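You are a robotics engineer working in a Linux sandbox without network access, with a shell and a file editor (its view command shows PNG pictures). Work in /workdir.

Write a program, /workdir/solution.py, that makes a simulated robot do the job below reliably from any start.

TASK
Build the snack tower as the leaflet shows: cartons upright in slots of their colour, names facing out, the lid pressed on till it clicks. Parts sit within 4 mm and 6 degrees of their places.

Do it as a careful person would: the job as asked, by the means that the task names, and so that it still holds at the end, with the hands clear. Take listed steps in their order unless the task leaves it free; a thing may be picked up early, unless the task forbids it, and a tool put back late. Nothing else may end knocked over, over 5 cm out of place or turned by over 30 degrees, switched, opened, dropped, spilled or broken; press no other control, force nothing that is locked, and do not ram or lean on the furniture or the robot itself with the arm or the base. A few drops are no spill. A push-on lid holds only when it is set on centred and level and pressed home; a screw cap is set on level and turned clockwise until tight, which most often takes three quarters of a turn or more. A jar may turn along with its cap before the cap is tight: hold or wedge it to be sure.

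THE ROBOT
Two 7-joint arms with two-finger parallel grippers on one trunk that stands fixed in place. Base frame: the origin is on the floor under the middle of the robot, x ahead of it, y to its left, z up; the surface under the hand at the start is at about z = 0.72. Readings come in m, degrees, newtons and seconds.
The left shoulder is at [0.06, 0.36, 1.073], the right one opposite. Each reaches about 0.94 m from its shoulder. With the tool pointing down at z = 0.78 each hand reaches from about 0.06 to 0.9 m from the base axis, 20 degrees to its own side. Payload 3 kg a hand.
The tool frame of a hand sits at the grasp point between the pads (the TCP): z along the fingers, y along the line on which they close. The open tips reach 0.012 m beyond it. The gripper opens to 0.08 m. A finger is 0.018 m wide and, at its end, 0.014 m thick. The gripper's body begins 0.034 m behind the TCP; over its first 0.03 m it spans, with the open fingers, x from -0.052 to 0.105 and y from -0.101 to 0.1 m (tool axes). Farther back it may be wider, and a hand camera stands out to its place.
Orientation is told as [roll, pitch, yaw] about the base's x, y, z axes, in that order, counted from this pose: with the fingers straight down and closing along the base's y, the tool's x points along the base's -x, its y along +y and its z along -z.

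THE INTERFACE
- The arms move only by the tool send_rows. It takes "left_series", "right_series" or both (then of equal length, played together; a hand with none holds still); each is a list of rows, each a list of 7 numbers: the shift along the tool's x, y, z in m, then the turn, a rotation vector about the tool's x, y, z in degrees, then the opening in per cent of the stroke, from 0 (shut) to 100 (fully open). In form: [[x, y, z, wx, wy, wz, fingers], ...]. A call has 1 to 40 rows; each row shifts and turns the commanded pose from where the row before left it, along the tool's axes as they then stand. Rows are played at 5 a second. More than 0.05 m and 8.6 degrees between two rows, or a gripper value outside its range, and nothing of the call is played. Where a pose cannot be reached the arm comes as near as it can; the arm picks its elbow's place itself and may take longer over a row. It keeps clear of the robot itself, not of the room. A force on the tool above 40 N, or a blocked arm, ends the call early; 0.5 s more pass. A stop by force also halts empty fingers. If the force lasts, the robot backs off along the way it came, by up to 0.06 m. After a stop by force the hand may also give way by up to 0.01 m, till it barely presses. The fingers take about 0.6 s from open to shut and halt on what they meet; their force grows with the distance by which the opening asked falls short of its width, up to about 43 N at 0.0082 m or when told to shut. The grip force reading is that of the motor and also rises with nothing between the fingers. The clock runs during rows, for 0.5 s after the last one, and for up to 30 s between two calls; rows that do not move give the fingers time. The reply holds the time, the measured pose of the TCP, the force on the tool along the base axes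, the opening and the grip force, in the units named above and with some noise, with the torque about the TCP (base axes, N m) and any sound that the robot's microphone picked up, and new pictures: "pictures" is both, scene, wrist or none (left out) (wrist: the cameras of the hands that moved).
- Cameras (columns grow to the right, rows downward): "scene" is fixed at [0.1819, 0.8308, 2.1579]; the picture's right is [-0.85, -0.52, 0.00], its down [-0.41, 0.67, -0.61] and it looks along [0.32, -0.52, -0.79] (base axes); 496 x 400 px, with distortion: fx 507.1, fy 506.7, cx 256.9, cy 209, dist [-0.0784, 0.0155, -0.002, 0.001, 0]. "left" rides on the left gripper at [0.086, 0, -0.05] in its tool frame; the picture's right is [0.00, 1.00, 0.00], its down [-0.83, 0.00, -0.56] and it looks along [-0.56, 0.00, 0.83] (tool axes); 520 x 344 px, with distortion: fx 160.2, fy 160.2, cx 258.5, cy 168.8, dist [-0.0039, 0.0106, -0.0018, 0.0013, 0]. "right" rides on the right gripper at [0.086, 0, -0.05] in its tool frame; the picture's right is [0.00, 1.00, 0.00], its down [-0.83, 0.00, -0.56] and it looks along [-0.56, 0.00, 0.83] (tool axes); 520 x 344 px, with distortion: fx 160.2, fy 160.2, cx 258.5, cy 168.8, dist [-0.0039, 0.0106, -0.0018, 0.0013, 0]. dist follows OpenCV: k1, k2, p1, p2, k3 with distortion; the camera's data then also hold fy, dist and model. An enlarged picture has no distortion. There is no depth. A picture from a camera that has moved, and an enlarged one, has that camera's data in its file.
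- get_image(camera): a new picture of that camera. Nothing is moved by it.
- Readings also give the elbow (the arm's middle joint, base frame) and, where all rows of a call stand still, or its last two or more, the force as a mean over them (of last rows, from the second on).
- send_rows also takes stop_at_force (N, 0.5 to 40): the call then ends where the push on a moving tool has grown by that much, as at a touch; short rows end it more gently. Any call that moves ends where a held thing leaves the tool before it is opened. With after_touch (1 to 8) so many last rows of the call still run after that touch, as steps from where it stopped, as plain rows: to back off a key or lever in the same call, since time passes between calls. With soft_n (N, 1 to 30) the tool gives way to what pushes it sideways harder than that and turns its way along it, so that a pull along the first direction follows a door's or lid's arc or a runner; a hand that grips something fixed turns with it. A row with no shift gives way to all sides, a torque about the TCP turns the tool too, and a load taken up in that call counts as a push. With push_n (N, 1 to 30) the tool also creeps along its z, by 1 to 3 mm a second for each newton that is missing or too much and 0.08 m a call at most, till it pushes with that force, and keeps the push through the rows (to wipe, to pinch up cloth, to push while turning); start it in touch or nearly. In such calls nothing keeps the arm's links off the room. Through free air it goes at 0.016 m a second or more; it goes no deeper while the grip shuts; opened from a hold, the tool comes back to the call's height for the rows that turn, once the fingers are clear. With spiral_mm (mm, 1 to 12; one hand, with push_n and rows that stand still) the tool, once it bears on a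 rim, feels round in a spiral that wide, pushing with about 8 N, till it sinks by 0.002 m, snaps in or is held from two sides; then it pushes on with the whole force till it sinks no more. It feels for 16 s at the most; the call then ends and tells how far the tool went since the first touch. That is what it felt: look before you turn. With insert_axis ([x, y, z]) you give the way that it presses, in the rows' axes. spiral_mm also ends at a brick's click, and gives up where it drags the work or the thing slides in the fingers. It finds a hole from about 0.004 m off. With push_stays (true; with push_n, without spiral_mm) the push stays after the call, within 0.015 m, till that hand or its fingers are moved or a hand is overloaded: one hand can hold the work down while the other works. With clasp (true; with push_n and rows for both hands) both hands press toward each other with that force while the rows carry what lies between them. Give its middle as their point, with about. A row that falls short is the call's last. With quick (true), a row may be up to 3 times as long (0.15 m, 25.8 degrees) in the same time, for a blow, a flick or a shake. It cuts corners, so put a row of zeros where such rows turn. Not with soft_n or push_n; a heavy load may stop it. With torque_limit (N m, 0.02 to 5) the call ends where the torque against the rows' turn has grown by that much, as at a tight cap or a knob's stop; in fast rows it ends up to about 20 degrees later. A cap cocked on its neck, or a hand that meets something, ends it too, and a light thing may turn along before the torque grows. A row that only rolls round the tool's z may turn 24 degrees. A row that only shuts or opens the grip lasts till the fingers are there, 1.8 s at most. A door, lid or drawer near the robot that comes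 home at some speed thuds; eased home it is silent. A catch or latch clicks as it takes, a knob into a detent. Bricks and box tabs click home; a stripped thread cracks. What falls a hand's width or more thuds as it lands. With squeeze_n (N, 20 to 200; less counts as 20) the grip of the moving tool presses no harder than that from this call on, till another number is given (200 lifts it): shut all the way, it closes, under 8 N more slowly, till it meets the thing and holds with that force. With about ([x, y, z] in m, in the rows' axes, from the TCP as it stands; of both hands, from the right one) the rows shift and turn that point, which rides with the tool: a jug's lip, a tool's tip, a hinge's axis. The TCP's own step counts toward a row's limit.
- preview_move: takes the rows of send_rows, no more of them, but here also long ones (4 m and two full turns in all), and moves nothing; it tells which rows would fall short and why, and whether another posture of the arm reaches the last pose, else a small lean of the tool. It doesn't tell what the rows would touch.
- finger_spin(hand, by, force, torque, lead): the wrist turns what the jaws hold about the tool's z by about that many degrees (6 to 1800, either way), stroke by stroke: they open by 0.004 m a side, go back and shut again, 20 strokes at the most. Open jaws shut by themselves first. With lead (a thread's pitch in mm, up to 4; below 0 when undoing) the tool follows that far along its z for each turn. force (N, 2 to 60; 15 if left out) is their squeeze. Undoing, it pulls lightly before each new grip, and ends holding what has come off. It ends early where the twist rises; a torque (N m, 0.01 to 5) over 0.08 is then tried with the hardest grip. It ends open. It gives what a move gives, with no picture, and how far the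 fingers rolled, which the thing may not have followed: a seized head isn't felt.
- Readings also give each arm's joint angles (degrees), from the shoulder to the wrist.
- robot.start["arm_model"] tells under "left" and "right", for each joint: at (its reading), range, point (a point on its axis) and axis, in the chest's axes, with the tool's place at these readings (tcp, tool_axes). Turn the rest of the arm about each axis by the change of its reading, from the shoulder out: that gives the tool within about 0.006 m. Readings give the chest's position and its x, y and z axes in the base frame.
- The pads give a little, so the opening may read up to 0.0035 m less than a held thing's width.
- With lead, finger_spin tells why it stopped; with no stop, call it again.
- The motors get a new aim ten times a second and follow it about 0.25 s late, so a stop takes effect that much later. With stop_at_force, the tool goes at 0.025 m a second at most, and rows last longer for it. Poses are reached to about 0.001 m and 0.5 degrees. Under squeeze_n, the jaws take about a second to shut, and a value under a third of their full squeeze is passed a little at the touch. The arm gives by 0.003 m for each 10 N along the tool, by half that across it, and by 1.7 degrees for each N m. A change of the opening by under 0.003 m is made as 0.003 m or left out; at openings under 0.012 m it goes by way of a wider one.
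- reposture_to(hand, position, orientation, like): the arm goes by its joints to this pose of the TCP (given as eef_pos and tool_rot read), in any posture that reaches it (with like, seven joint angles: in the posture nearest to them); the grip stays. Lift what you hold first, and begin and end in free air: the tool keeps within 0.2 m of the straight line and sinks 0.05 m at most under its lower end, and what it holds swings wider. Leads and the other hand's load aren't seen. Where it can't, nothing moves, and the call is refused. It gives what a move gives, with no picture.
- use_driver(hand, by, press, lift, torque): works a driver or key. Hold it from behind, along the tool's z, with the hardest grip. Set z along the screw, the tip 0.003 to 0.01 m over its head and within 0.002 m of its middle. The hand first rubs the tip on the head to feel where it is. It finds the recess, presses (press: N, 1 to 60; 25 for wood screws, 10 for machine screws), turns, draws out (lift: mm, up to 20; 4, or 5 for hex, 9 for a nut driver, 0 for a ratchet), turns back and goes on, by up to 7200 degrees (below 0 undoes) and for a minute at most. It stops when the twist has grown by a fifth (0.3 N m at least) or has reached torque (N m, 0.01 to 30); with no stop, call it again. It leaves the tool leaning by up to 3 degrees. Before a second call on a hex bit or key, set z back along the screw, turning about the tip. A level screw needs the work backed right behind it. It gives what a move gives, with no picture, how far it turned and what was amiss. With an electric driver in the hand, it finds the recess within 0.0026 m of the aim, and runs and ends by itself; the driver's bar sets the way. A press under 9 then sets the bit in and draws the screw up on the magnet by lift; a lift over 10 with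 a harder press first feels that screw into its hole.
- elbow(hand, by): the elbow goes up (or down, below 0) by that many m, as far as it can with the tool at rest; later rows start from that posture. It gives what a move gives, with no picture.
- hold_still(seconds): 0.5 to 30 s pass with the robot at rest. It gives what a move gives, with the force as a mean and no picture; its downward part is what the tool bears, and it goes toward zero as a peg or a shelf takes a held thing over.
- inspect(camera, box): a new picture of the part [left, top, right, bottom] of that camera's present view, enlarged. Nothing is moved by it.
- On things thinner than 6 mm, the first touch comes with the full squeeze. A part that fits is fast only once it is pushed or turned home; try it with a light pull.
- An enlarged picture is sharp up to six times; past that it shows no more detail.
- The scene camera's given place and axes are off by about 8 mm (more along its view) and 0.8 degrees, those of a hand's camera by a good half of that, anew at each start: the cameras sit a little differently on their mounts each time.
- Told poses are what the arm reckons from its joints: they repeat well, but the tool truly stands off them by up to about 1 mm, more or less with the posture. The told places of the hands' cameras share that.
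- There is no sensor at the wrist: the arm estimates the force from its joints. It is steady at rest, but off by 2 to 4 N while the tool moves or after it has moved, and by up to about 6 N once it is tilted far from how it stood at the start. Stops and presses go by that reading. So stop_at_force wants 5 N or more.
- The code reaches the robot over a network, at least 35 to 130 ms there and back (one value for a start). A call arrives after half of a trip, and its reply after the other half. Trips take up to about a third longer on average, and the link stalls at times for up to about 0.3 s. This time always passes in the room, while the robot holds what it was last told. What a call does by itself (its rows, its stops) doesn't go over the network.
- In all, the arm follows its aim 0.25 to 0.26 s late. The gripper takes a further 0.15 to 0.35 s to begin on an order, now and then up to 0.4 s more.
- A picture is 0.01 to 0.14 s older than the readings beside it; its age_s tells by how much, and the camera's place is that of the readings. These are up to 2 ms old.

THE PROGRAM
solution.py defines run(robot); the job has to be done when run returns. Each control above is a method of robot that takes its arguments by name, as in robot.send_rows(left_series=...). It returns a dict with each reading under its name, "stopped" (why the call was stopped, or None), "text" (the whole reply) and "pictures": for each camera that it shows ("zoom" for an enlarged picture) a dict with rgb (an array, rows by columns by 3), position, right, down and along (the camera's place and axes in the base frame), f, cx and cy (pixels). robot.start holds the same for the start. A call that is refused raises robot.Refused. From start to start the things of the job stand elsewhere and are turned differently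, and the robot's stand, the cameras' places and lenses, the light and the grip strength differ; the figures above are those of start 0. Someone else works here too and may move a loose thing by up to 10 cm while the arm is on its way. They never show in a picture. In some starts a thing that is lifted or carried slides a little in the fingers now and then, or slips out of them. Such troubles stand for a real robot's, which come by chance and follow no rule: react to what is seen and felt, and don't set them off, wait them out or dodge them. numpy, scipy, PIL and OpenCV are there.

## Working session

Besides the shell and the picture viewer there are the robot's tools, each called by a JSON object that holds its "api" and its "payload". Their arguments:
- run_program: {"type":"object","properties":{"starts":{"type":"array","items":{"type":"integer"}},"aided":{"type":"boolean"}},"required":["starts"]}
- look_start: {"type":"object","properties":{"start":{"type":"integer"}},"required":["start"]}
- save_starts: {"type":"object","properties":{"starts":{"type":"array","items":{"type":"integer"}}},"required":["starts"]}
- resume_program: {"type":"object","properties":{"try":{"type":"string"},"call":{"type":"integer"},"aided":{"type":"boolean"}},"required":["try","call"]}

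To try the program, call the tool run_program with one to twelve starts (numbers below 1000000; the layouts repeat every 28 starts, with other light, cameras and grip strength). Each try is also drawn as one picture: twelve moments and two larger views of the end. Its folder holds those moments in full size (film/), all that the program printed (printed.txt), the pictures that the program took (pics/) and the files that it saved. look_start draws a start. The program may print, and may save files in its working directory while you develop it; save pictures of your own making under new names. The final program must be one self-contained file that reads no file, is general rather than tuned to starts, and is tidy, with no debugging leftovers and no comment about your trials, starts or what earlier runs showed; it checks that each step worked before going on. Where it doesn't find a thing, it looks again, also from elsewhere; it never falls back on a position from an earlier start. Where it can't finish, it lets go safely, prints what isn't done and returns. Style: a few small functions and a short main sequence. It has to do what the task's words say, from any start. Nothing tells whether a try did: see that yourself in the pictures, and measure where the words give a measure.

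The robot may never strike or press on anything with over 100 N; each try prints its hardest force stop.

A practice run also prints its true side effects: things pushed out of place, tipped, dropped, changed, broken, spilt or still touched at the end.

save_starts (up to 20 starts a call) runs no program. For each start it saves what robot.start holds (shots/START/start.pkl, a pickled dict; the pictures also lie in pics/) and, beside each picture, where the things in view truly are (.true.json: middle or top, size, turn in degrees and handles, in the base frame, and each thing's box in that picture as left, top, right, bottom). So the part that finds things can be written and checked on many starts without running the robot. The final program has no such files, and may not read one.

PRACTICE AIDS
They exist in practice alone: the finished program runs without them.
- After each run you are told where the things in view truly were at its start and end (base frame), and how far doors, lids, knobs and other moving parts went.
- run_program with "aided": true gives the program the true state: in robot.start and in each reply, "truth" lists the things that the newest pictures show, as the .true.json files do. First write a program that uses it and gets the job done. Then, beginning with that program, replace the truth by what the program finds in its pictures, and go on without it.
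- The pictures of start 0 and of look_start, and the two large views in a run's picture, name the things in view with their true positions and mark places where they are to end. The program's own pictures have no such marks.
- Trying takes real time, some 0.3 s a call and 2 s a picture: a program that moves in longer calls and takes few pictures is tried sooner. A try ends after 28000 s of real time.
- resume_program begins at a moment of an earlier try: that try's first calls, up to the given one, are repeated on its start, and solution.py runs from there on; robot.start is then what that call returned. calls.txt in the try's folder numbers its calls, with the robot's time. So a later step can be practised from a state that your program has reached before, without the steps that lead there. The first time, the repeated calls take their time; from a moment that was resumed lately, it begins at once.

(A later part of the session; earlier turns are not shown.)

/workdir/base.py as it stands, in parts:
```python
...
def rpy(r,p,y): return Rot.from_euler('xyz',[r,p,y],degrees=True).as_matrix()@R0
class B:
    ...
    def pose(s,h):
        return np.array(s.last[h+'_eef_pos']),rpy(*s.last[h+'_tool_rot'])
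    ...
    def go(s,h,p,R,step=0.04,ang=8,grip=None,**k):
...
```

```bash
cd /workdir; grep -v -E '^(right_|left|\.|$|[0-9, \[\.\]-]+$)' runs/006_start4/printed.txt | sed -E 's/\[[-0-9., ]{30,}\]//; s/; the commanded.*got//; s/right t //; s/ err//' | cut -c1-330 | head -120; python3 - <<'E'
import pickle,cv2,numpy as np
L=pickle.load(open('/workdir/runs/006_start4/log.pkl','rb'))
ims=[l['pic']['rgb'][:344,:,::-1] for l in L];print([l['tag'] for l in L])
while len(ims)%4: ims.append(ims[0]*0)
cv2.imwrite('/workdir/v/a.png',np.vstack([np.hstack(ims[i:i+4]) for i in range(0,len(ims),4)]))
E
```

```text
5.1 [-0.2 -0.2  1.4] 0.24 None  [-1.0, -0.7, 1.0] 0.0348 0.1
6.5 [ 0.   1.6 -0. ] 0.28 None  [-2.0, -1.4, -0.8] 0.0348 0.1
7.3 [-0.4 -0.1 -0.7] 0.45 None  [-0.8, -0.1, 1.2] 0.0348 0.1
8.4 [-0.2 -0.5  0.4] 0.2 None  [-1.1, -0.6, 0.8] 0.0348 0.0
9.2 [ 0.3  0.4 -0.6] 0.2 None  [-0.6, -1.9, 1.7] 0.0348 0.1
10.5 [ 0.4 -0.9  0.7] 0.36 None  [-0.5, 0.2, 0.8] 0.0177 16.4
13.1 [-0.6  0.1 -0.5] 0.22 None  [-3.3, -1.3, -0.1] 0.0174 15.9
17.2 [ 0.7  1.1 -1.5] 0.57 None  [-1.7, 0.0, 0.9] 0.0174 15.7
18.7 [-0.3 -1.1 -0. ] 0.36 None  [-0.3, 0.5, 1.1] 0.0174 15.8
19.5 [-0.2  0.4 -0.2] 0.51 None  [-0.7, -1.1, 0.9] 0.0174 16.3
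20.3 [ 0.6 -0.8  0.7] 0.28 None  [-2.0, 0.7, 0.7] 0.0174 15.8
22.8 [-0.   0.1  7.3] 0.33 stopped in row 9 (right hand): the force on the tool changed by as much as was asked  [-2.2, -0.4, 1.0] 0.0174 15.2
right joints allow a turn about the tool's z of: [20.0, -360.0]
24.1 [-0.1  0.3  0.1] 0.17 None  [0.1, -0.7, 0.5] 0.0284 0.1
26.5 [-0.   0.5 -0.2] 0.24 None  [-2.0, -0.6, -0.6] 0.0284 0.0
    [('yellow', [0.653, -0.034, 0.77], -92.0, 0, [0.726, 0.814]), ('yellow', [0.492, 0.225, 0.764], 22.0, 0, [0.72, 0.808]), ('yellow', [0.478, 0.121, 0.764], 83.0, 0, [0.72, 0.808])]
29.8 [-0.5 -0.6 -0.8] 0.33 None  [0.3, -0.4, 1.3] 0.0554 0.0
31.2 [ 0.5 -0.1  0.8] 0.3 None  [-0.1, -1.8, 2.1] 0.0554 0.0
32.0 [ 0.1  0.1 -0.6] 0.44 None  [-1.2, -1.0, 1.2] 0.0554 0.1
33.1 [-0.4  0.3  0.8] 0.3 None  [-0.2, 0.5, 0.5] 0.0554 0.1
33.9 [ 0.5 -0.6 -0.2] 0.3 None  [-2.2, 0.1, 0.5] 0.0554 0.1
35.2 [-0.5  0.3 -0.4] 0.25 None  [-0.8, -0.1, 0.8] 0.036 19.4
37.7 [ 0.6  0.1 -0.4] 0.25 None  [-0.7, 0.8, -2.3] 0.036 17.1
39.3 [-0.1  0.5 -0.3] 0.77 None  [0.2, 0.7, -2.0] 0.036 16.4
40.7 [ 0.2 -0.9  0.6] 0.14 None  [-1.0, -2.1, 0.0] 0.036 16.5
41.4 [-0.9 -0.5 -0.2] 0.25 None  [0.9, 0.1, -1.1] 0.036 16.3
42.2 [-0.1  0.  -0.7] 0.33 None  [-0.2, -1.4, -1.0] 0.036 16.9
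44.9 [1.  0.1 6.1] 0.33 stopped in row 9 (right hand): the force on the tool changed by as much as was asked  [-2.1, -0.2, 0.4] 0.036 16.9
55.1, -6.9, 72.3, -10.6]
right joints allow a turn about the tool's z of: [110.0, -260.0]
46.1 [ 0.  -0.2 -0.2] 0.35 None  [-1.5, -0.7, 0.3] 0.0461 0.2
48.5 [-0.6  0.  -0.2] 0.22 None  [-0.6, -0.4, -1.2] 0.0461 0.1
    [('gold s', [0.717, -0.036, 0.777], 88.0, 0, [0.726, 0.829])]
51.2 [-1.2  0.   0.5] 0.3 None  [-1.4, -0.8, 1.5] 0.0461 0.1
52.8 [ 1.1 -0.8  0.8] 0.45 None  [-0.7, 1.7, 0.8] 0.0461 0.1
53.6 [-0.2  0.1 -0.7] 0.46 None  [-0.3, 0.6, 0.6] 0.0461 0.3
54.7 [ 0.3  0.8 -0.2] 0.37 None  [0.0, -0.3, 2.6] 0.0461 0.1
55.5 [-0.2 -0.8 -0.2] 0.41 None  [0.4, 0.0, 1.7] 0.0461 0.0
56.8 [ 0.7 -0.2  0.1] 0.57 None  [0.6, -2.2, -1.7] 0.0261 20.1
59.6 [-0.7 -1.5 -0.1] 0.35 None  [-2.1, 0.1, -0.7] 0.0261 17.0
61.4 [0.  0.1 0.2] 0.17 None  [-1.7, -2.0, -1.0] 0.0261 17.0
63.6 [0.8 0.4 0.3] 0.22 None  [-1.9, 2.0, -2.6] 0.0261 16.7
76.1 [0.6 0.3 0.2] 0.14 None  [-1.6, 1.3, -2.0] 0.0261 16.4
77.3 [ 0.2 -0.5  1.4] 0.14 None  [-1.3, -0.5, -2.7] 0.0261 16.7
78.0 [-0.8  0.5 -1.2] 0.17 None  [-0.2, 1.3, -0.1] 0.0261 16.8
78.8 [ 0.3 -1.2  0.2] 0.46 None  [-1.9, -2.6, -0.3] 0.0261 17.0
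81.3 [1.1 0.2 9.3] 0.42 stopped in row 9 (right hand): the force on the tool changed by as much as was asked  [-1.9, -0.7, 1.3] 0.0261 17.0
 -7.4, 72.5, -10.2]
right joints allow a turn about the tool's z of: [110.0, -260.0]
82.6 [0. 0. 0.] 0.17 None  [-1.2, -0.2, 1.3] 0.04 0.1
84.5 [ 0.2 -0.8  0. ] 0.37 None  [-2.0, -0.5, 0.3] 0.04 0.0
    [('small ', [0.718, -0.036, 0.858], -91.0, 0, [0.816, 0.901])]
87.1 [-0.4  0.3 -0.1] 0.37 None  [1.2, 0.3, 1.1] 0.0449 0.1
89.1 [ 0.1 -0.2  0.6] 0.17 None  [-0.3, -0.2, 2.4] 0.0449 0.1
89.8 [-0.4 -0.4 -0.3] 0.17 None  [0.2, -0.6, 1.9] 0.0449 0.0
91.0 [-0.2 -0.4  0.2] 0.28 None  [-1.1, -0.6, -0.4] 0.0449 0.1
91.8 [0.5 0.6 0.3] 0.24 None  [-0.2, -2.0, -0.2] 0.0449 0.0
93.1 [-0.1 -0.2 -0.6] 0.14 None  [-0.1, -0.2, -1.1] 0.0241 19.3
96.5 [-0.2  0.3  0.5] 0.2 None  [-2.2, -1.2, 0.3] 0.0241 17.2
98.7 [ 0.5 -0.1 -0.4] 0.14 None  [-2.1, 0.5, -1.2] 0.0241 16.5
111.1 [-0.6  0.5  0.2] 0.33 None  [-2.6, -0.4, -0.6] 0.0241 16.9
112.1 [-0.3 -0.2  0.6] 0.33 None  [-1.8, 0.1, -0.4] 0.0241 16.4
112.8 [ 0.6 -0.3 -0.8] 0.25 None  [-1.7, -0.5, 1.6] 0.0241 17.3
113.6 [-0.9  0.2  0.2] 0.25 None  [-0.3, -0.6, 0.6] 0.0241 16.7
116.3 [ 1.8  0.6 11.1] 0.46 None  [-1.7, -2.6, 17.6] 0.0241 17.0
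 -7.8, 72.3, -10.2]
right joints allow a turn about the tool's z of: [110.0, -250.0]
118.4 [0.  0.5 0. ] 0.46 None  [-2.9, -0.5, 18.2] 0.0386 0.0
120.1 [ -0.5  -0.9 -10.6] 0.73 None  [-2.0, -0.6, 0.8] 0.04 0.0
    [('round ', [0.718, -0.036, 0.912], -91.0, 0, [0.894, 0.93])]
123.9 [ 0.1 -0.8 -0.2] 0.46 None  [0.2, -0.6, 1.3] 0.0302 0.1
125.8 [ 0.4  0.7 -0.3] 0.45 None  [-1.4, -1.3, 1.0] 0.0302 0.1
126.6 [-0.9 -0.1 -0.1] 0.33 None  [-1.2, 0.3, 0.3] 0.0302 0.1
127.8 [0.4 0.  0.5] 0.37 None  [-1.0, -0.9, -0.2] 0.0302 0.0
128.6 [ 0.4 -0.2  0.1] 0.45 None  [-0.8, -0.3, 0.7] 0.0302 0.1
129.9 [-0.3  0.7 -0.5] 0.5 None  [-0.4, -0.5, -0.3] 0.0014 27.5
133.2 [-0.9  0.4  0.4] 0.37 None  [-0.3, -0.7, 0.6] 0.0014 16.4
136.3 [-0.1  0.1 -0.2] 0.4 None  [-0.8, -0.8, 1.1] 0.0014 16.7
144.3 [0.1 0.5 0.1] 0.55 None  [-1.0, -0.1, 0.3] 0.0014 16.7
147.5 [0.4 0.3 0.5] 0.24 None  [-0.5, -0.4, -0.6] 0.0014 17.1
155.5 [-0.5  0.  -0.1] 0.14 None  [-1.6, -0.2, 1.5] 0.0014 16.7
156.5 [-0.2 -0.2  0.1] 0.32 None  [0.4, -1.8, 0.6] 0.0014 16.8
157.2 [ 0.6  0.1 -0.3] 0.25 None  [-0.3, -1.3, 1.5] 0.0014 17.5
158.0 [-0.1 -0.3 -0.1] 0.25 None  [-0.5, -1.7, 0.6] 0.0014 17.4
161.1 [-0.2  0.5  2.9] 0.47 stopped in row 10 (right hand): the force on the tool changed by as much as was asked  [-1.0, -0.3, 1.4] 0.0014 16.3
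right joints allow a turn about the tool's z of: [200.0, -150.0]
162.4 [0. 0. 0.] 0.28 None  [0.0, -1.8, 1.3] 0.0304 0.0
164.2 [-0.2 -0.5 -0.1] 0.28 None  [-1.3, 0.5, -1.3] 0.0304 0.1
    [('large ', [0.709, -0.036, 0.731], -92.0, 0, [0.72, 0.742]), ('yellow', [0.654, -0.034, 0.77], -92.0, 0, [0.726, 0.814]), ('green ', [0.481, -0.162, 0.764], -50.0, 0, [0.72, 0.808]), ('yellow', [0.492, 0.225, 0.764], 22.0, 0, [0.72, 0.808]), ('green ', [0.587, 0.091, 0.764], 175.0, 0, [0.72, 0.808]), ('yellow', [0.478, 0.12
['carton', 'column', 'heldsmall', 'under', 'small', 'heldlid', 'under', 'lid', 'heldtopper', 'topper', 'topper', 'topper', 'topper']
```

View /workdir/v/a.png

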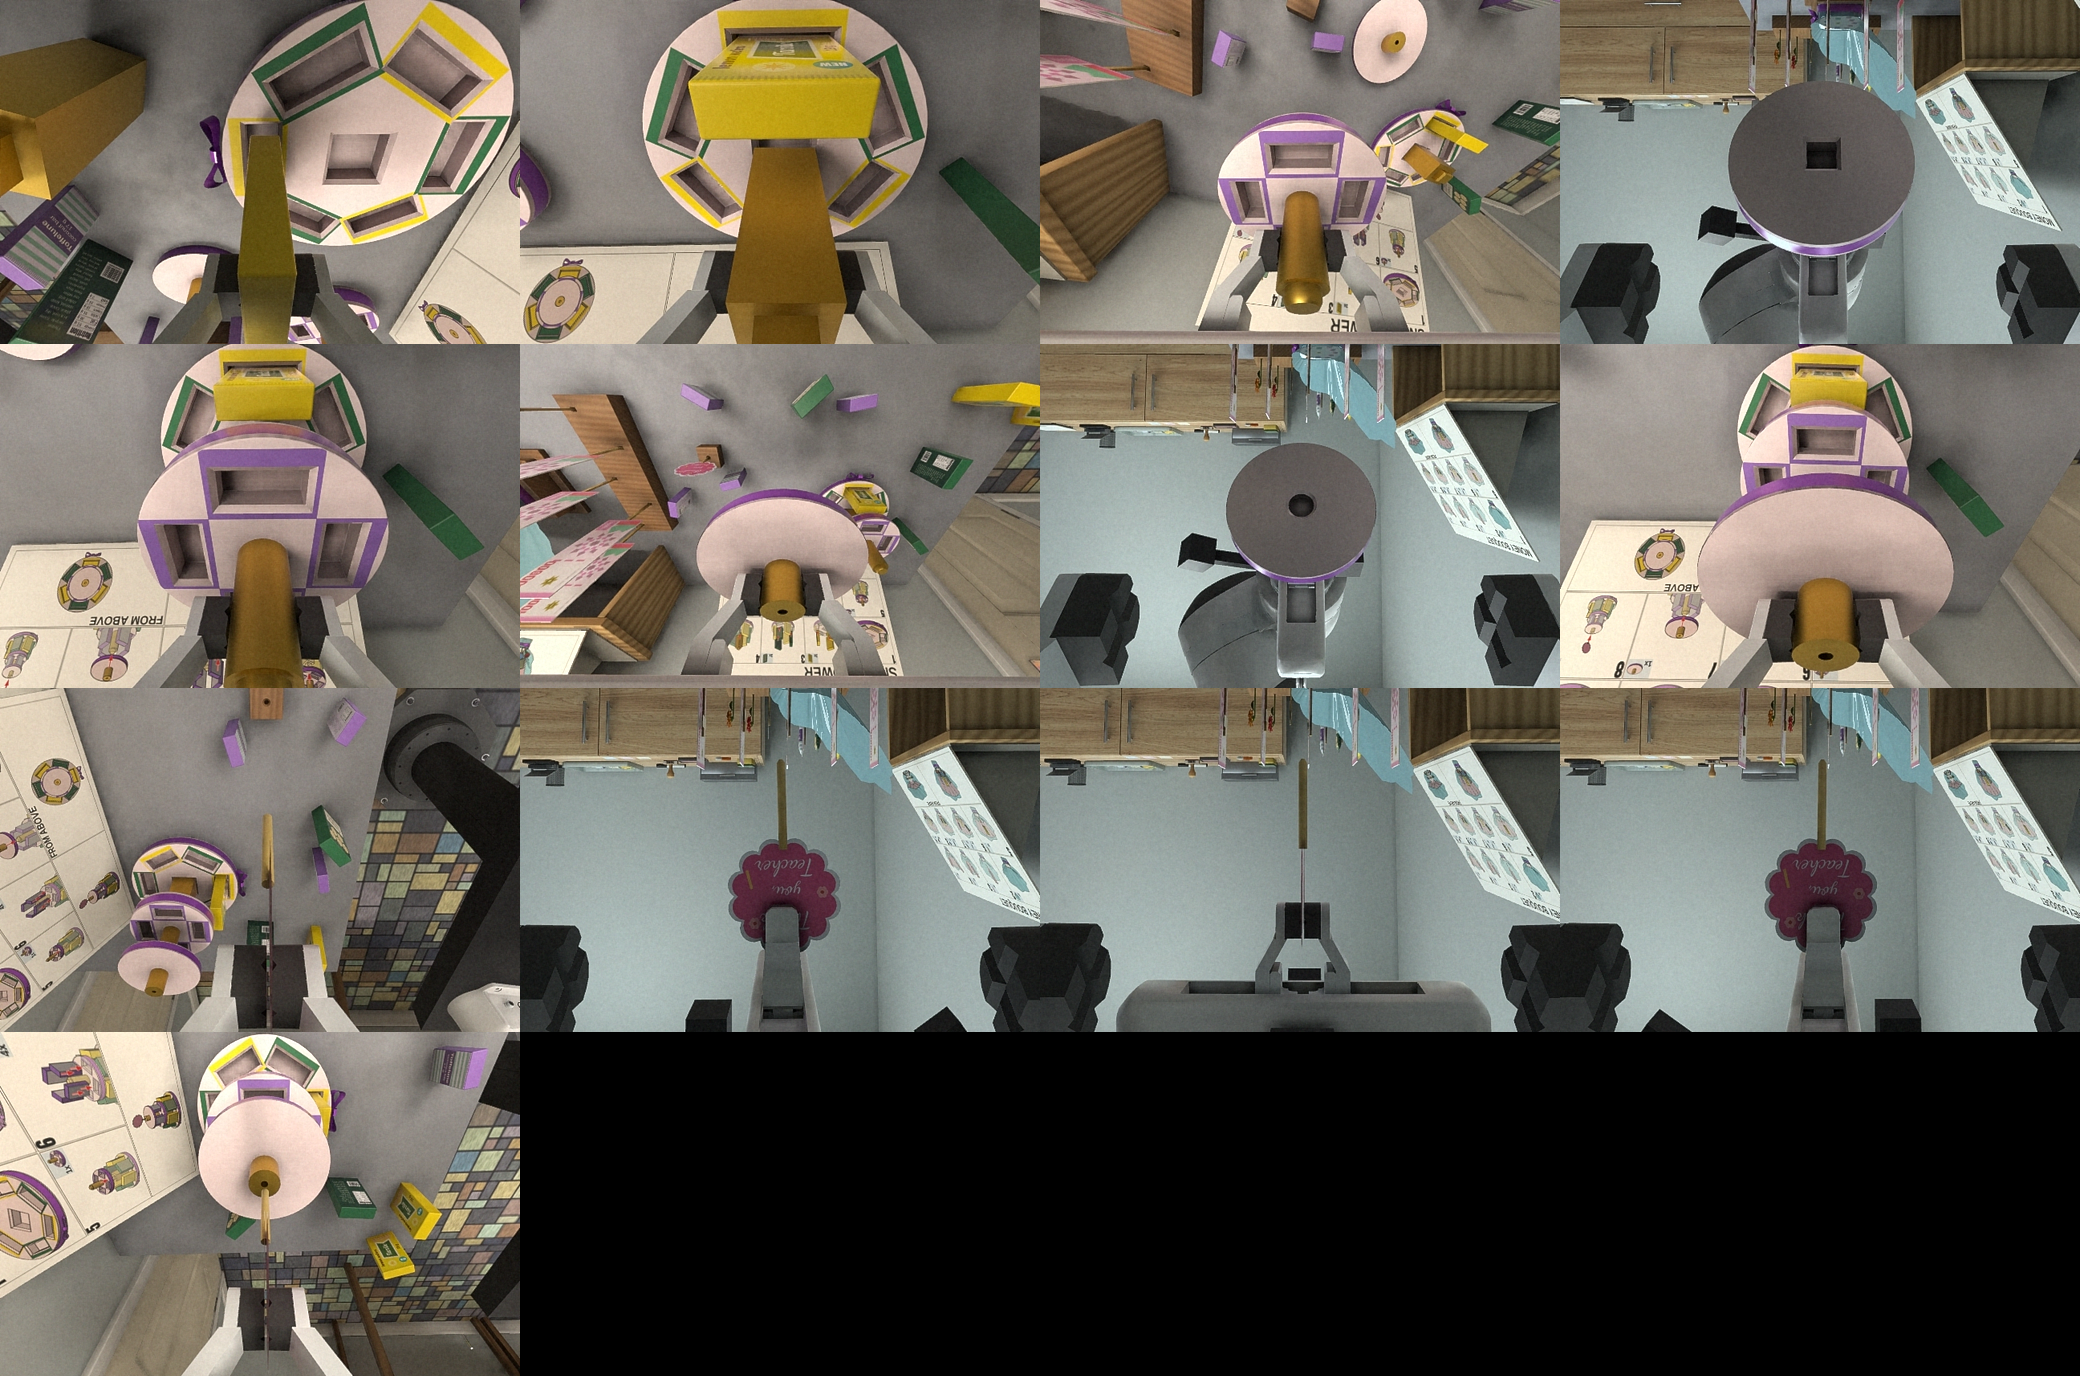

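```bash
cd /workdir; sed -n 70,84p runs/006_start4/calls.txt; cat base.py > solution.py; cat >> solution.py <<'E'
def run(robot):
    b=B(robot); h='right'
    def show(r): print({k:v for k,v in r.items() if not k.startswith(('left','chest','text','pictures','truth','right_j','right_el'))})
    def tr(name):
        r=robot.send_rows(right_series=[[0,0,0,0,0,0,b.grip[h]]],pictures='both');b.last=r
        print('   ',[(x['name'][:6],x['centre'],x['yaw'],x['tilt'],x['foot_top_z']) for x in r['truth'] if name in x['name']])
    if robot.start['clock']>10:
        b.grip[h]=0
        for f in (6,12,20,30):
            r=robot.send_rows(right_series=[[0,0,0.002,0,0,0,0]]*20,stop_at_force=f,squeeze_n=200);show(r);tr('lid')
        r=robot.send_rows(right_series=[[0,0,0,0,0,0,0]]*10,push_n=30);show(r);tr('lid')
        r=robot.send_rows(right_series=[[0,0,0,0,0,0,0]]*5,push_n=30);show(r);tr('lid')
        r=robot.send_rows(right_series=[[0,0,0,0,0,0,50]]*2);show(r)
        r=robot.send_rows(right_series=[[0,0,-0.02,0,0,0,50]]*4);show(r);b.grip[h]=50;tr('lid')
        return
    b.go('left',[0.35,0.45,1.1],rpy(0,0,0))
    b.go(h,[0.742,-0.02,0.95],rpy(0,0,0),grip=0)
    b.go(h,[0.742,-0.02,0.77],rpy(0,0,0),step=0.02)
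    show(b.go(h,[0.742,-0.02,0.742],rpy(0,0,0),step=0.005,stop_at_force=8))
    b.go(h,[0.742,-0.02,0.742],rpy(0,0,0),grip=26)
    tr('large')
    show(b.go(h,[0.687,-0.02,0.742],rpy(0,0,0),step=0.005,stop_at_force=15));tr('large')
    a=np.radians(145)
    show(b.go(h,[0.751+0.064*np.cos(a),-0.02+0.064*np.sin(a),0.742],rpy(0,0,-35),step=0.004,ang=3,stop_at_force=15));tr('large')
    q,R=b.pose(h);b.go(h,q,R,grip=0);b.go(h,q+[0,0,0.2],R,step=0.02);tr('large')
E
```

```text
70 105.7 s send_rows
71 108.7 s send_rows
72 111.1 s send_rows
73 112.1 s send_rows
74 112.8 s send_rows
75 113.6 s send_rows
76 113.7 s inspect
77 116.3 s send_rows
78 118.4 s send_rows
79 120.1 s send_rows
80 120.9 s send_rows
81 123.9 s send_rows
82 125.8 s send_rows
83 126.6 s send_rows
84 127.8 s send_rows
```

{"api": "run_program", "payload": {"starts": [1], "aided": true}}

```text
start 1: the program ran to its end; ended at 24 s after 13 calls; force stops 0; side effects: none; picture: runs/007_start1/film.png
truly, at the start (base frame, m): large round tier middle [0.796, -0.02, 0.731], turned -90.0 degrees; yellow wafer carton middle [0.667, 0.19, 0.764], turned 92.0 degrees; green cracker carton middle [0.838, 0.265, 0.764], turned -73.0 degrees; yellow wafer carton middle [0.784, 0.208, 0.764], turned -120.0 degrees; green cracker carton middle [0.737, 0.132, 0.764], turned 175.0 degrees; yellow wafer carton middle [0.719, 0.256, 0.764], turned -145.0 degrees; green cracker carton middle [0.601, 0.002, 0.764], turned -66.0 degrees; gold square column middle [0.897, 0.137, 0.771], turned 105.0 degrees; small round tier middle [0.827, -0.316, 0.762], turned -85.0 degrees; purple sweet carton middle [0.673, -0.388, 0.755], turned 166.0 degrees; purple sweet carton middle [0.732, -0.173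, 0.755], turned 62.0 degrees; purple sweet carton middle [0.647, -0.084, 0.755], turned -34.0 degrees; purple sweet carton middle [0.599, -0.347, 0.755], turned -70.0 degrees; pink thank-you topper middle [0.676, -0.295, 0.78], turned -90.0 degrees; round lid with gold knob middle [0.629, -0.177, 0.738], turned -89.0 degrees; banknote on a skewer middle [0.652, -0.45, 0.849], turned -90.0 degrees
truly, at the end (base frame, m): large round tier middle [0.746, -0.012, 0.731], turned -121.0 degrees; yellow wafer carton middle [0.667, 0.19, 0.764], turned 92.0 degrees; green cracker carton middle [0.838, 0.265, 0.764], turned -73.0 degrees; yellow wafer carton middle [0.784, 0.208, 0.764], turned -120.0 degrees; green cracker carton middle [0.737, 0.132, 0.764], turned 175.0 degrees; yellow wafer carton middle [0.719, 0.256, 0.764], turned -145.0 degrees; green cracker carton middle [0.551, -0.02, 0.73], turned -66.0 degrees; gold square column middle [0.897, 0.137, 0.771], turned 105.0 degrees; small round tier middle [0.827, -0.316, 0.762], turned -85.0 degrees; purple sweet carton middle [0.673, -0.388, 0.755], turned 166.0 degrees; purple sweet carton middle [0.732, -0.173, 0.755], turned 62.0 degrees; purple sweet carton middle [0.593, -0.08, 0.728], turned -118.0 degrees; purple sweet carton middle [0.599, -0.347, 0.755], turned -70.0 degrees; pink thank-you topper middle [0.676, -0.295, 0.78], turned -90.0 degrees; round lid with gold knob middle [0.629, -0.177, 0.738], turned -89.0 degrees; snack tower leaflet middle [1.042, -0.094, 0.853], turned -91.0 degrees
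 -7.6, 68.7, 30.0] [1.6, -1.2, 1.1] 0.0 13.2
right t 7.9 err [ 1.4  1.2 -0.1] 0.76 None [21.4, 63.1, 7.9, 64.7, -8.6, 52.2, 29.8] [1.0, -0.6, 0.0] 0.0 13.7
right t 9.7 err [-0.5  0.9  8.9] 0.2 stopped in row 6 (right hand): the force on the tool changed by as much as was asked; the commanded pose now lies on the row's line, as far along as the tool got [21.8, 65.4, 7.4, 63.3, -8.7, 51.7, 30.3] [0.2, -0.1, 1.0] 0.0 13.6
{'stopped': "stopped in row 6 (right hand): the force on the tool changed by as much as was asked; the commanded pose now lies on the row's line, as far along as the tool got", 'clock': 9.7, 'right_eef_pos': [0.7415, -0.0191, 0.7509], 'right_tool_rot': [0.0, -0.2, 0.0], 'right_ft_force': [0.2, -0.1, 1.0], 'right_ft_torque': [0.1, 0.12, 0.14], 'right_finger_gap': 0.0, 'right_grasp_force': 13.6, "right joints allow a turn about the tool's z of": [100.0, -250.0], 'stopped in row 6 (right hand)': "the force on the tool changed by as much as was asked; the commanded pose now lies on the row's line, as far along as the tool got"}
right t 11.0 err [ 0.5 -0.2  0.4] 0.32 None [21.8, 66.9, 7.4, 61.5, -8.6, 52.4, 30.0] [-1.2, 1.0, 0.8] 0.0209 0.8
    [('large ', [0.797, -0.02, 0.731], -90.0, 0, [0.72, 0.742])]
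right t 14.7 err [ 1.  -0.5  1. ] 0.1 None [22.4, 56.4, 7.3, 82.0, -9.1, 42.2, 33.4] [5.2, -0.1, 1.8] 0.0209 0.0
{'stopped': None, 'clock': 14.7, 'right_eef_pos': [0.688, -0.0205, 0.743], 'right_tool_rot': [0.0, 0.0, -0.1], 'right_ft_force': [5.2, -0.1, 1.8], 'right_ft_torque': [0.15, 0.27, 0.04], 'right_finger_gap': 0.0209, 'right_grasp_force': 0.0, "right joints allow a turn about the tool's z of": [110.0, -260.0]}
    [('large ', [0.746, -0.02, 0.731], -90.0, 0, [0.72, 0.742])]
right t 18.4 err [-0.4 -0.  -0.6] 0.44 None [30.0, 61.4, 0.8, 71.9, -1.4, 46.7, 66.0] [2.0, -1.2, 2.8] 0.0205 0.0
{'stopped': None, 'clock': 18.4, 'right_eef_pos': [0.6982, 0.0167, 0.7414], 'right_tool_rot': [-0.1, -0.3, -34.7], 'right_ft_force': [2.0, -1.2, 2.8], 'right_ft_torque': [0.1, 0.26, 0.45], 'right_finger_gap': 0.0205, 'right_grasp_force': 0.0, "right joints allow a turn about the tool's z of": [60.0, -300.0]}
    [('large ', [0.747, -0.011, 0.731], -119.0, 0, [0.72, 0.742])]
right t 20.3 err [-0.3  0.  -0.4] 0.5 None [30.1, 61.4, 0.8, 71.9, -1.3, 46.6, 66.5] [1.1, -0.4, 0.6] 0.0 14.3
right t 23.1 err [ 0.6  0.2 -0.7] 0.1 None [30.0, 42.4, 0.8, 74.9, -0.9, 62.5, 65.7] [1.1, 0.5, -0.9] 0.0 14.6
    [('large ', [0.746, -0.012, 0.731], -121.0, 0, [0.72, 0.742])]
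```

{"api": "resume_program", "payload": {"try": "006_start4", "call": 76, "aided": true}}

```text
start 4: the program ran to its end; ended at 137 s after 15 calls; force stops 0; side effects: none; picture: runs/008_start4/film.png
truly, at the start (base frame, m): large round tier middle [0.708, -0.036, 0.731], turned -92.0 degrees; yellow wafer carton middle [0.602, 0.165, 0.764], turned 45.0 degrees; green cracker carton middle [0.481, -0.162, 0.764], turned -50.0 degrees; yellow wafer carton middle [0.492, 0.225, 0.764], turned 22.0 degrees; green cracker carton middle [0.587, 0.091, 0.764], turned 175.0 degrees; yellow wafer carton middle [0.478, 0.121, 0.764], turned 83.0 degrees; green cracker carton middle [0.759, 0.113, 0.764], turned 47.0 degrees; gold square column middle [0.561, 0.019, 0.771], turned 69.0 degrees; small round tier middle [0.728, -0.294, 0.762], turned -70.0 degrees; purple sweet carton middle [0.487, -0.087, 0.755], turned 100.0 degrees; purple sweet carton middle [0.669, -0.426, 0.755], turned -13.0 degrees; purple sweet carton middle [0.48, -0.325, 0.755], turned -119.0 degrees; purple sweet carton middle [0.614, -0.299, 0.755], turned -76.0 degrees; pink thank-you topper middle [0.576, -0.346, 0.78], turned -90.0 degrees; round lid with gold knob middle [0.578, -0.205, 0.738], turned -91.0 degrees; banknote on a skewer middle [0.552, -0.5, 0.849], turned -90.0 degrees
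truly, at the end (base frame, m): large round tier middle [0.709, -0.036, 0.731], turned -92.0 degrees; yellow wafer carton middle [0.654, -0.034, 0.77], turned -92.0 degrees; green cracker carton middle [0.481, -0.162, 0.764], turned -50.0 degrees; yellow wafer carton middle [0.492, 0.225, 0.764], turned 22.0 degrees; green cracker carton middle [0.587, 0.091, 0.764], turned 175.0 degrees; yellow wafer carton middle [0.478, 0.121, 0.764], turned 83.0 degrees; green cracker carton middle [0.759, 0.113, 0.764], turned 47.0 degrees; gold square column middle [0.718, -0.036, 0.777], turned 88.0 degrees; small round tier middle [0.718, -0.035, 0.858], turned -92.0 degrees; purple sweet carton middle [0.487, -0.087, 0.755], turned 100.0 degrees; purple sweet carton middle [0.669, -0.426, 0.755], turned -13.0 degrees; purple sweet carton middle [0.48, -0.325, 0.755], turned -119.0 degrees; purple sweet carton middle [0.614, -0.299, 0.755], turned -76.0 degrees; pink thank-you topper middle [0.576, -0.346, 0.78], turned -90.0 degrees; round lid with gold knob middle [0.718, -0.035, 0.912], turned -91.0 degrees; snack tower leaflet middle [0.924, -0.149, 0.853], turned -90.0 degrees
ht hand)': "the force on the tool changed by as much as was asked; the commanded pose now lies on the row's line, as far along as the tool got"}
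    [('round ', [0.717, -0.036, 0.912], -91.0, 0, [0.894, 0.931])]
{'stopped': "stopped in row 11 (right hand): the force on the tool changed by as much as was asked; the commanded pose now lies on the row's line, as far along as the tool got", 'clock': 126.3, 'right_eef_pos': [0.7187, -0.0361, 0.9199], 'right_tool_rot': [-0.1, -0.1, 0.0], 'right_ft_force': [-0.9, -0.7, -1.8], 'right_ft_torque': [-0.01, -0.16, -0.13], 'right_finger_gap': 0.0241, 'right_grasp_force': 28.3, "right joints allow a turn about the tool's z of": [110.0, -250.0], 'stopped in row 11 (right hand)': "the force on the tool changed by as much as was asked; the commanded pose now lies on the row's line, as far along as the tool got"}
    [('round ', [0.716, -0.036, 0.914], -91.0, 0, [0.896, 0.932])]
{'stopped': None, 'clock': 129.7, 'right_eef_pos': [0.7198, -0.0349, 0.9188], 'right_tool_rot': [0.3, -0.6, -0.1], 'right_ft_force': [-2.6, -2.3, 29.8], 'right_mean force': [-2.6, -2.0, 23.25], 'right_ft_torque': [-0.2, -0.04, -0.05], 'right_finger_gap': 0.0241, 'right_grasp_force': 27.4, "right joints allow a turn about the tool's z of": [110.0, -250.0]}
    [('round ', [0.719, -0.035, 0.912], -92.0, 1, [0.893, 0.931])]
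{'stopped': None, 'clock': 132.0, 'right_eef_pos': [0.72, -0.0348, 0.9188], 'right_tool_rot': [0.3, -0.6, 0.0], 'right_ft_force': [-2.6, -2.3, 28.4], 'right_mean force': [-2.56, -2.26, 29.3], 'right_ft_torque': [-0.22, -0.1, -0.05], 'right_finger_gap': 0.0241, 'right_grasp_force': 28.1, "right joints allow a turn about the tool's z of": [110.0, -250.0]}
    [('round ', [0.719, -0.034, 0.912], -92.0, 1, [0.893, 0.931])]
{'stopped': None, 'clock': 134.7, 'right_eef_pos': [0.7204, -0.0348, 0.918], 'right_tool_rot': [0.2, -0.6, 0.0], 'right_ft_force': [0.0, -1.1, 0.1], 'right_mean force': [-0.47, -1.05, 0.69], 'right_ft_torque': [0.0, -0.09, -0.16], 'right_finger_gap': 0.04, 'right_grasp_force': 0.0, "right joints allow a turn about the tool's z of": [110.0, -250.0]}
{'stopped': None, 'clock': 136.0, 'right_eef_pos': [0.7175, -0.0366, 0.9797], 'right_tool_rot': [-0.1, 0.2, 0.1], 'right_ft_force': [0.6, 0.8, 0.6], 'right_ft_torque': [-0.15, 0.05, -0.15], 'right_finger_gap': 0.04, 'right_grasp_force': 0.1, "right joints allow a turn about the tool's z of": [110.0, -240.0]}
    [('round ', [0.718, -0.035, 0.912], -91.0, 0, [0.894, 0.93])]
```

```bash
cd /workdir; sed -E "s/'stopped in row.*//; s/; the commanded[^\"]*//; s/\"right joints allow[^]]*\]//; s/right_//g; s/: the force on the tool changed by as much as was asked//" runs/008_start4/printed.txt | head -8 | cut -c1-420; grep -i -c click runs/008_start4/printed.txt runs/006_start4/printed.txt; grep -i -o '.\{40\}click.\{60\}' runs/008_start4/printed.txt
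```

```text
{'stopped': "stopped in row 13 (right hand)", 'clock': 116.8, 'eef_pos': [0.7182, -0.0362, 0.9238], 'tool_rot': [0.0, 0.0, 0.1], 'ft_force': [-0.8, -1.3, 2.4], 'ft_torque': [0.21, -0.19, 0.06], 'finger_gap': 0.0241, 'grasp_force': 28.0, , 
    [('round ', [0.717, -0.036, 0.913], -91.0, 0, [0.895, 0.932])]
{'stopped': "stopped in row 5 (right hand)", 'clock': 119.3, 'eef_pos': [0.7181, -0.0365, 0.9238], 'tool_rot': [0.0, 0.0, 0.1], 'ft_force': [0.1, 0.5, 1.9], 'ft_torque': [-0.17, 0.09, -0.04], 'finger_gap': 0.0241, 'grasp_force': 28.0, , 
    [('round ', [0.718, -0.036, 0.913], -91.0, 0, [0.895, 0.931])]
{'stopped': "stopped in row 9 (right hand)", 'clock': 122.5, 'eef_pos': [0.7182, -0.0365, 0.9226], 'tool_rot': [0.1, -0.4, 0.0], 'ft_force': [1.1, 0.0, 1.1], 'ft_torque': [0.13, -0.15, -0.04], 'finger_gap': 0.0241, 'grasp_force': 27.4, , 'heard': 'snap', 
    [('round ', [0.717, -0.036, 0.912], -91.0, 0, [0.894, 0.931])]
{'stopped': "stopped in row 11 (right hand)", 'clock': 126.3, 'eef_pos': [0.7187, -0.0361, 0.9199], 'tool_rot': [-0.1, -0.1, 0.0], 'ft_force': [-0.9, -0.7, -1.8], 'ft_torque': [-0.01, -0.16, -0.13], 'finger_gap': 0.0241, 'grasp_force': 28.3, , 
    [('round ', [0.716, -0.036, 0.914], -91.0, 0, [0.896, 0.932])]
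runs/008_start4/printed.txt:0
runs/006_start4/printed.txt:0
```

```bash
cd /workdir; mkdir -p dev; cat > dev/geo.py <<'E'
import pickle,cv2,numpy as np,sys
from scipy.spatial.transform import Rotation as Rot
from scipy.optimize import least_squares
from scipy.ndimage import gaussian_filter1d
def frame(x=0,y=0,z=0,yaw=0):
    T=np.eye(4);T[:3,3]=x,y,z;T[:3,:3]=Rot.from_euler('z',yaw,degrees=True).as_matrix();return T
def delta(v):
    T=np.eye(4);T[:3,3]=v[:3];T[:3,:3]=Rot.from_rotvec(v[3:]).as_matrix();return T
def ap(T,P): return P@T[:3,:3].T+T[:3,3]
def told(p):
    T=np.eye(4);T[:3,:3]=Rot.from_matrix(np.c_[p['right'],p['down'],p['along']]).as_matrix();T[:3,3]=p['position'];return T
def proj(p,M,X):
    c=ap(np.linalg.inv(told(p)@M),X);return c[...,:2]/c[...,2:]*p['f']+[p['cx'],p['cy']]
def line(a,b,n=8):
    a,b=np.array(a,float),np.array(b,float);t=np.linspace(.12,.88,n)[:,None];P=a+t*(b-a);return np.stack([P,P+(b-a)*1e-3],1)
def ring(r,z,n=48):
    a=np.linspace(0,2*np.pi,n,endpoint=False)[:,None]+[0,1e-3];return np.stack([r*np.cos(a),r*np.sin(a),a*0+z],-1)
def around(E,n): return np.concatenate([ap(frame(yaw=360/n*i),E) for i in range(n)])
def large(g):
    R,ro,rm,rn,ri,w=g;z=.022
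    return [ring(R,z),around(line((-.03,-ro,z),(.03,-ro,z)),6),around(line((-.028,-rm,z),(.028,-rm,z)),6),around(line((-.028,-rn,z),(.028,-rn,z)),6),around(line((-.026,-ri,z),(.026,-ri,z)),6),
      around(np.concatenate([line((s*w,-.077,z),(s*w,-.083,z),2) for s in(1,-1)]),6)]
def small(g):
    R,ro,rm,rn,ri,w,r1,z1,r2,z2=g;z=.022
    return [ring(R,z),around(line((-.02,-ro,z),(.02,-ro,z)),4),around(line((-.02,-rm,z),(.02,-rm,z)),4),around(line((-.02,-rn,z),(.02,-rn,z)),4),around(line((-.022,-ri,z),(.022,-ri,z)),4),
      around(np.concatenate([line((s*w,-.05,z),(s*w,-.056,z),2) for s in(1,-1)]),4),ring(r1,z1,24),ring(r2,z2,24)]
def peaks(p,uv,sig):
    t=uv[:,1]-uv[:,0];t/=np.linalg.norm(t,axis=1,keepdims=True);n=t[:,::-1]*[1,-1]
    s=np.arange(-20,20.1,.5)
    G=(uv[:,0,None,None]+s[:,None,None]*n[:,None,None]+np.array([-1.5,0,1.5])[:,None]*t[:,None,None]).astype(np.float32)
    I=cv2.remap(p['rgb'].astype(np.float32),G.reshape(len(uv),-1,2),None,cv2.INTER_LINEAR,borderMode=cv2.BORDER_REPLICATE).reshape(len(uv),len(s),3,3).mean(2)
    g=np.linalg.norm(gaussian_filter1d(I,1.5,axis=1,order=1),axis=2)
    pk=(g>=np.roll(g,1,1))&(g>=np.roll(g,-1,1))
    k=np.clip((g*pk*np.exp(-s**2/2/sig**2)).argmax(1),1,len(s)-2);i=np.arange(len(k))
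    a,b,c=g[i,k-1],g[i,k],g[i,k+1]
    off=s[k]+.25*(a-c)/np.minimum(a-2*b+c,-1e-6)
    return uv[:,0]+off[:,None]*n,n,b
if __name__=='__main__':
    L=pickle.load(open('runs/005_start0/log.pkl','rb'))
    sets=[([l['pic'] for l in L if l['tag']=='large'],large,[.806,-.07,-90],[.0905,.0833,.0768,.0512,.0473,.0305]),([l['pic'] for l in L if l['tag']=='small'],small,[.835,-.293,-76],[.061,.0564,.0493,.0273,.0242,.0242,.013,.075,.0072,.085])]
    x=np.array([0,0,0,0,0,0,*sets[0][2],*sets[1][2],*sets[0][3],*sets[1][3]],float)
    x[:3]=[0,-.004,.004]
    def E(x,k):
        g=x[12:18] if k==0 else x[18:];T=frame(*x[6+3*k:8+3*k],.72,x[8+3*k]);return ap(T,np.concatenate(sets[k][1](g)))
    for it,sig in enumerate([10,8,6,4,3,2,2,2,2,1.5,1.5]):
        ks=[0] if it<4 else [0,1]
        obs=[(k,p,*peaks(p,proj(p,delta(x[:6]),E(x,k)),sig*(3 if k and it<6 else 1))) for k in ks for p in sets[k][0]]
        free=np.arange(12) if it<7 else np.arange(len(x))
        def res(v):
            y=x.copy();y[free]=v
            return np.concatenate([((proj(p,delta(y[:6]),E(y,k)[:,0])-q)*n).sum(1)*(b>2) for k,p,q,n,b in obs]+[(v-x[free])*1e-3])
        r=least_squares(res,x[free],loss='cauchy',f_scale=max(.4,sig/4),x_scale='jac');x[free]=r.x
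        print(it,np.median(abs(r.fun)).round(3),(x[:3]*1000).round(1),np.degrees(x[3:6]).round(2),x[6:12].round(4))
    print((x[12:18]*1000).round(2),(x[18:]*1000).round(2))
    ims=[]
    for k,p,*_ in [obs[1],obs[3],obs[5],obs[7]]:
        im=cv2.resize(p['rgb'][...,::-1],None,fx=1.7,fy=1.7,interpolation=cv2.INTER_CUBIC)
        for u in proj(p,delta(x[:6]),E(x,k)[:,0]): cv2.circle(im,tuple(np.round((u+.5)*1.7-.5).astype(int)),1,(0,0,255),-1)
        ims.append(im[:580])
    cv2.imwrite('v/a.png',np.vstack([np.hstack(ims[:2]),np.hstack(ims[2:])]))
E
python3 dev/geo.py
```

```text
0 2.079 [-0.6  4.6  4.8] [0.83 0.24 0.  ] [ 8.04500e-01 -6.98000e-02 -8.96669e+01  8.35000e-01 -2.93000e-01
 -7.60000e+01]
1 0.751 [0.7 4.  5. ] [0.49 0.01 0.21] [ 8.04200e-01 -6.96000e-02 -8.99643e+01  8.35000e-01 -2.93000e-01
 -7.60000e+01]
2 0.604 [0.6 3.5 5.1] [0.38 0.03 0.22] [ 8.04100e-01 -6.96000e-02 -8.99755e+01  8.35000e-01 -2.93000e-01
 -7.60000e+01]
3 0.495 [0.4 2.9 5.3] [0.27 0.08 0.24] [ 8.04000e-01 -6.97000e-02 -8.99789e+01  8.35000e-01 -2.93000e-01
 -7.60000e+01]
4 0.644 [0.9 1.7 4.9] [0.04 0.02 0.1 ] [ 8.03800e-01 -6.95000e-02 -8.98907e+01  8.34000e-01 -2.91800e-01
 -7.55533e+01]
5 0.579 [1.1 1.2 4.6] [-0.05 -0.04  0.19] [ 8.03800e-01 -6.96000e-02 -9.00057e+01  8.33700e-01 -2.91600e-01
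 -7.55638e+01]
6 0.496 [1.1 1.2 4.5] [-0.03 -0.04  0.24] [ 8.03800e-01 -6.96000e-02 -9.00530e+01  8.33700e-01 -2.91600e-01
 -7.56907e+01]
7 0.163 [0.9 2.8 0.1] [ 0.1  -0.    0.27] [ 8.04500e-01 -6.95000e-02 -9.00482e+01  8.34300e-01 -2.92200e-01
 -7.57036e+01]
8 0.157 [0.8 2.8 0. ] [0.11 0.   0.29] [ 8.04500e-01 -6.95000e-02 -9.00586e+01  8.34300e-01 -2.92200e-01
 -7.57039e+01]
9 0.155 [0.8 2.8 0. ] [0.11 0.01 0.29] [ 8.04500e-01 -6.95000e-02 -9.00583e+01  8.34300e-01 -2.92200e-01
 -7.57049e+01]
10 0.154 [0.8 2.8 0. ] [0.11 0.01 0.29] [ 8.04500e-01 -6.95000e-02 -9.00576e+01  8.34300e-01 -2.92200e-01
 -7.57053e+01]
[92.17 85.48 78.74 51.71 48.7  31.51] [62.09 57.7  50.55 27.7  24.63 24.59 12.98 78.33  7.5  85.28]
```

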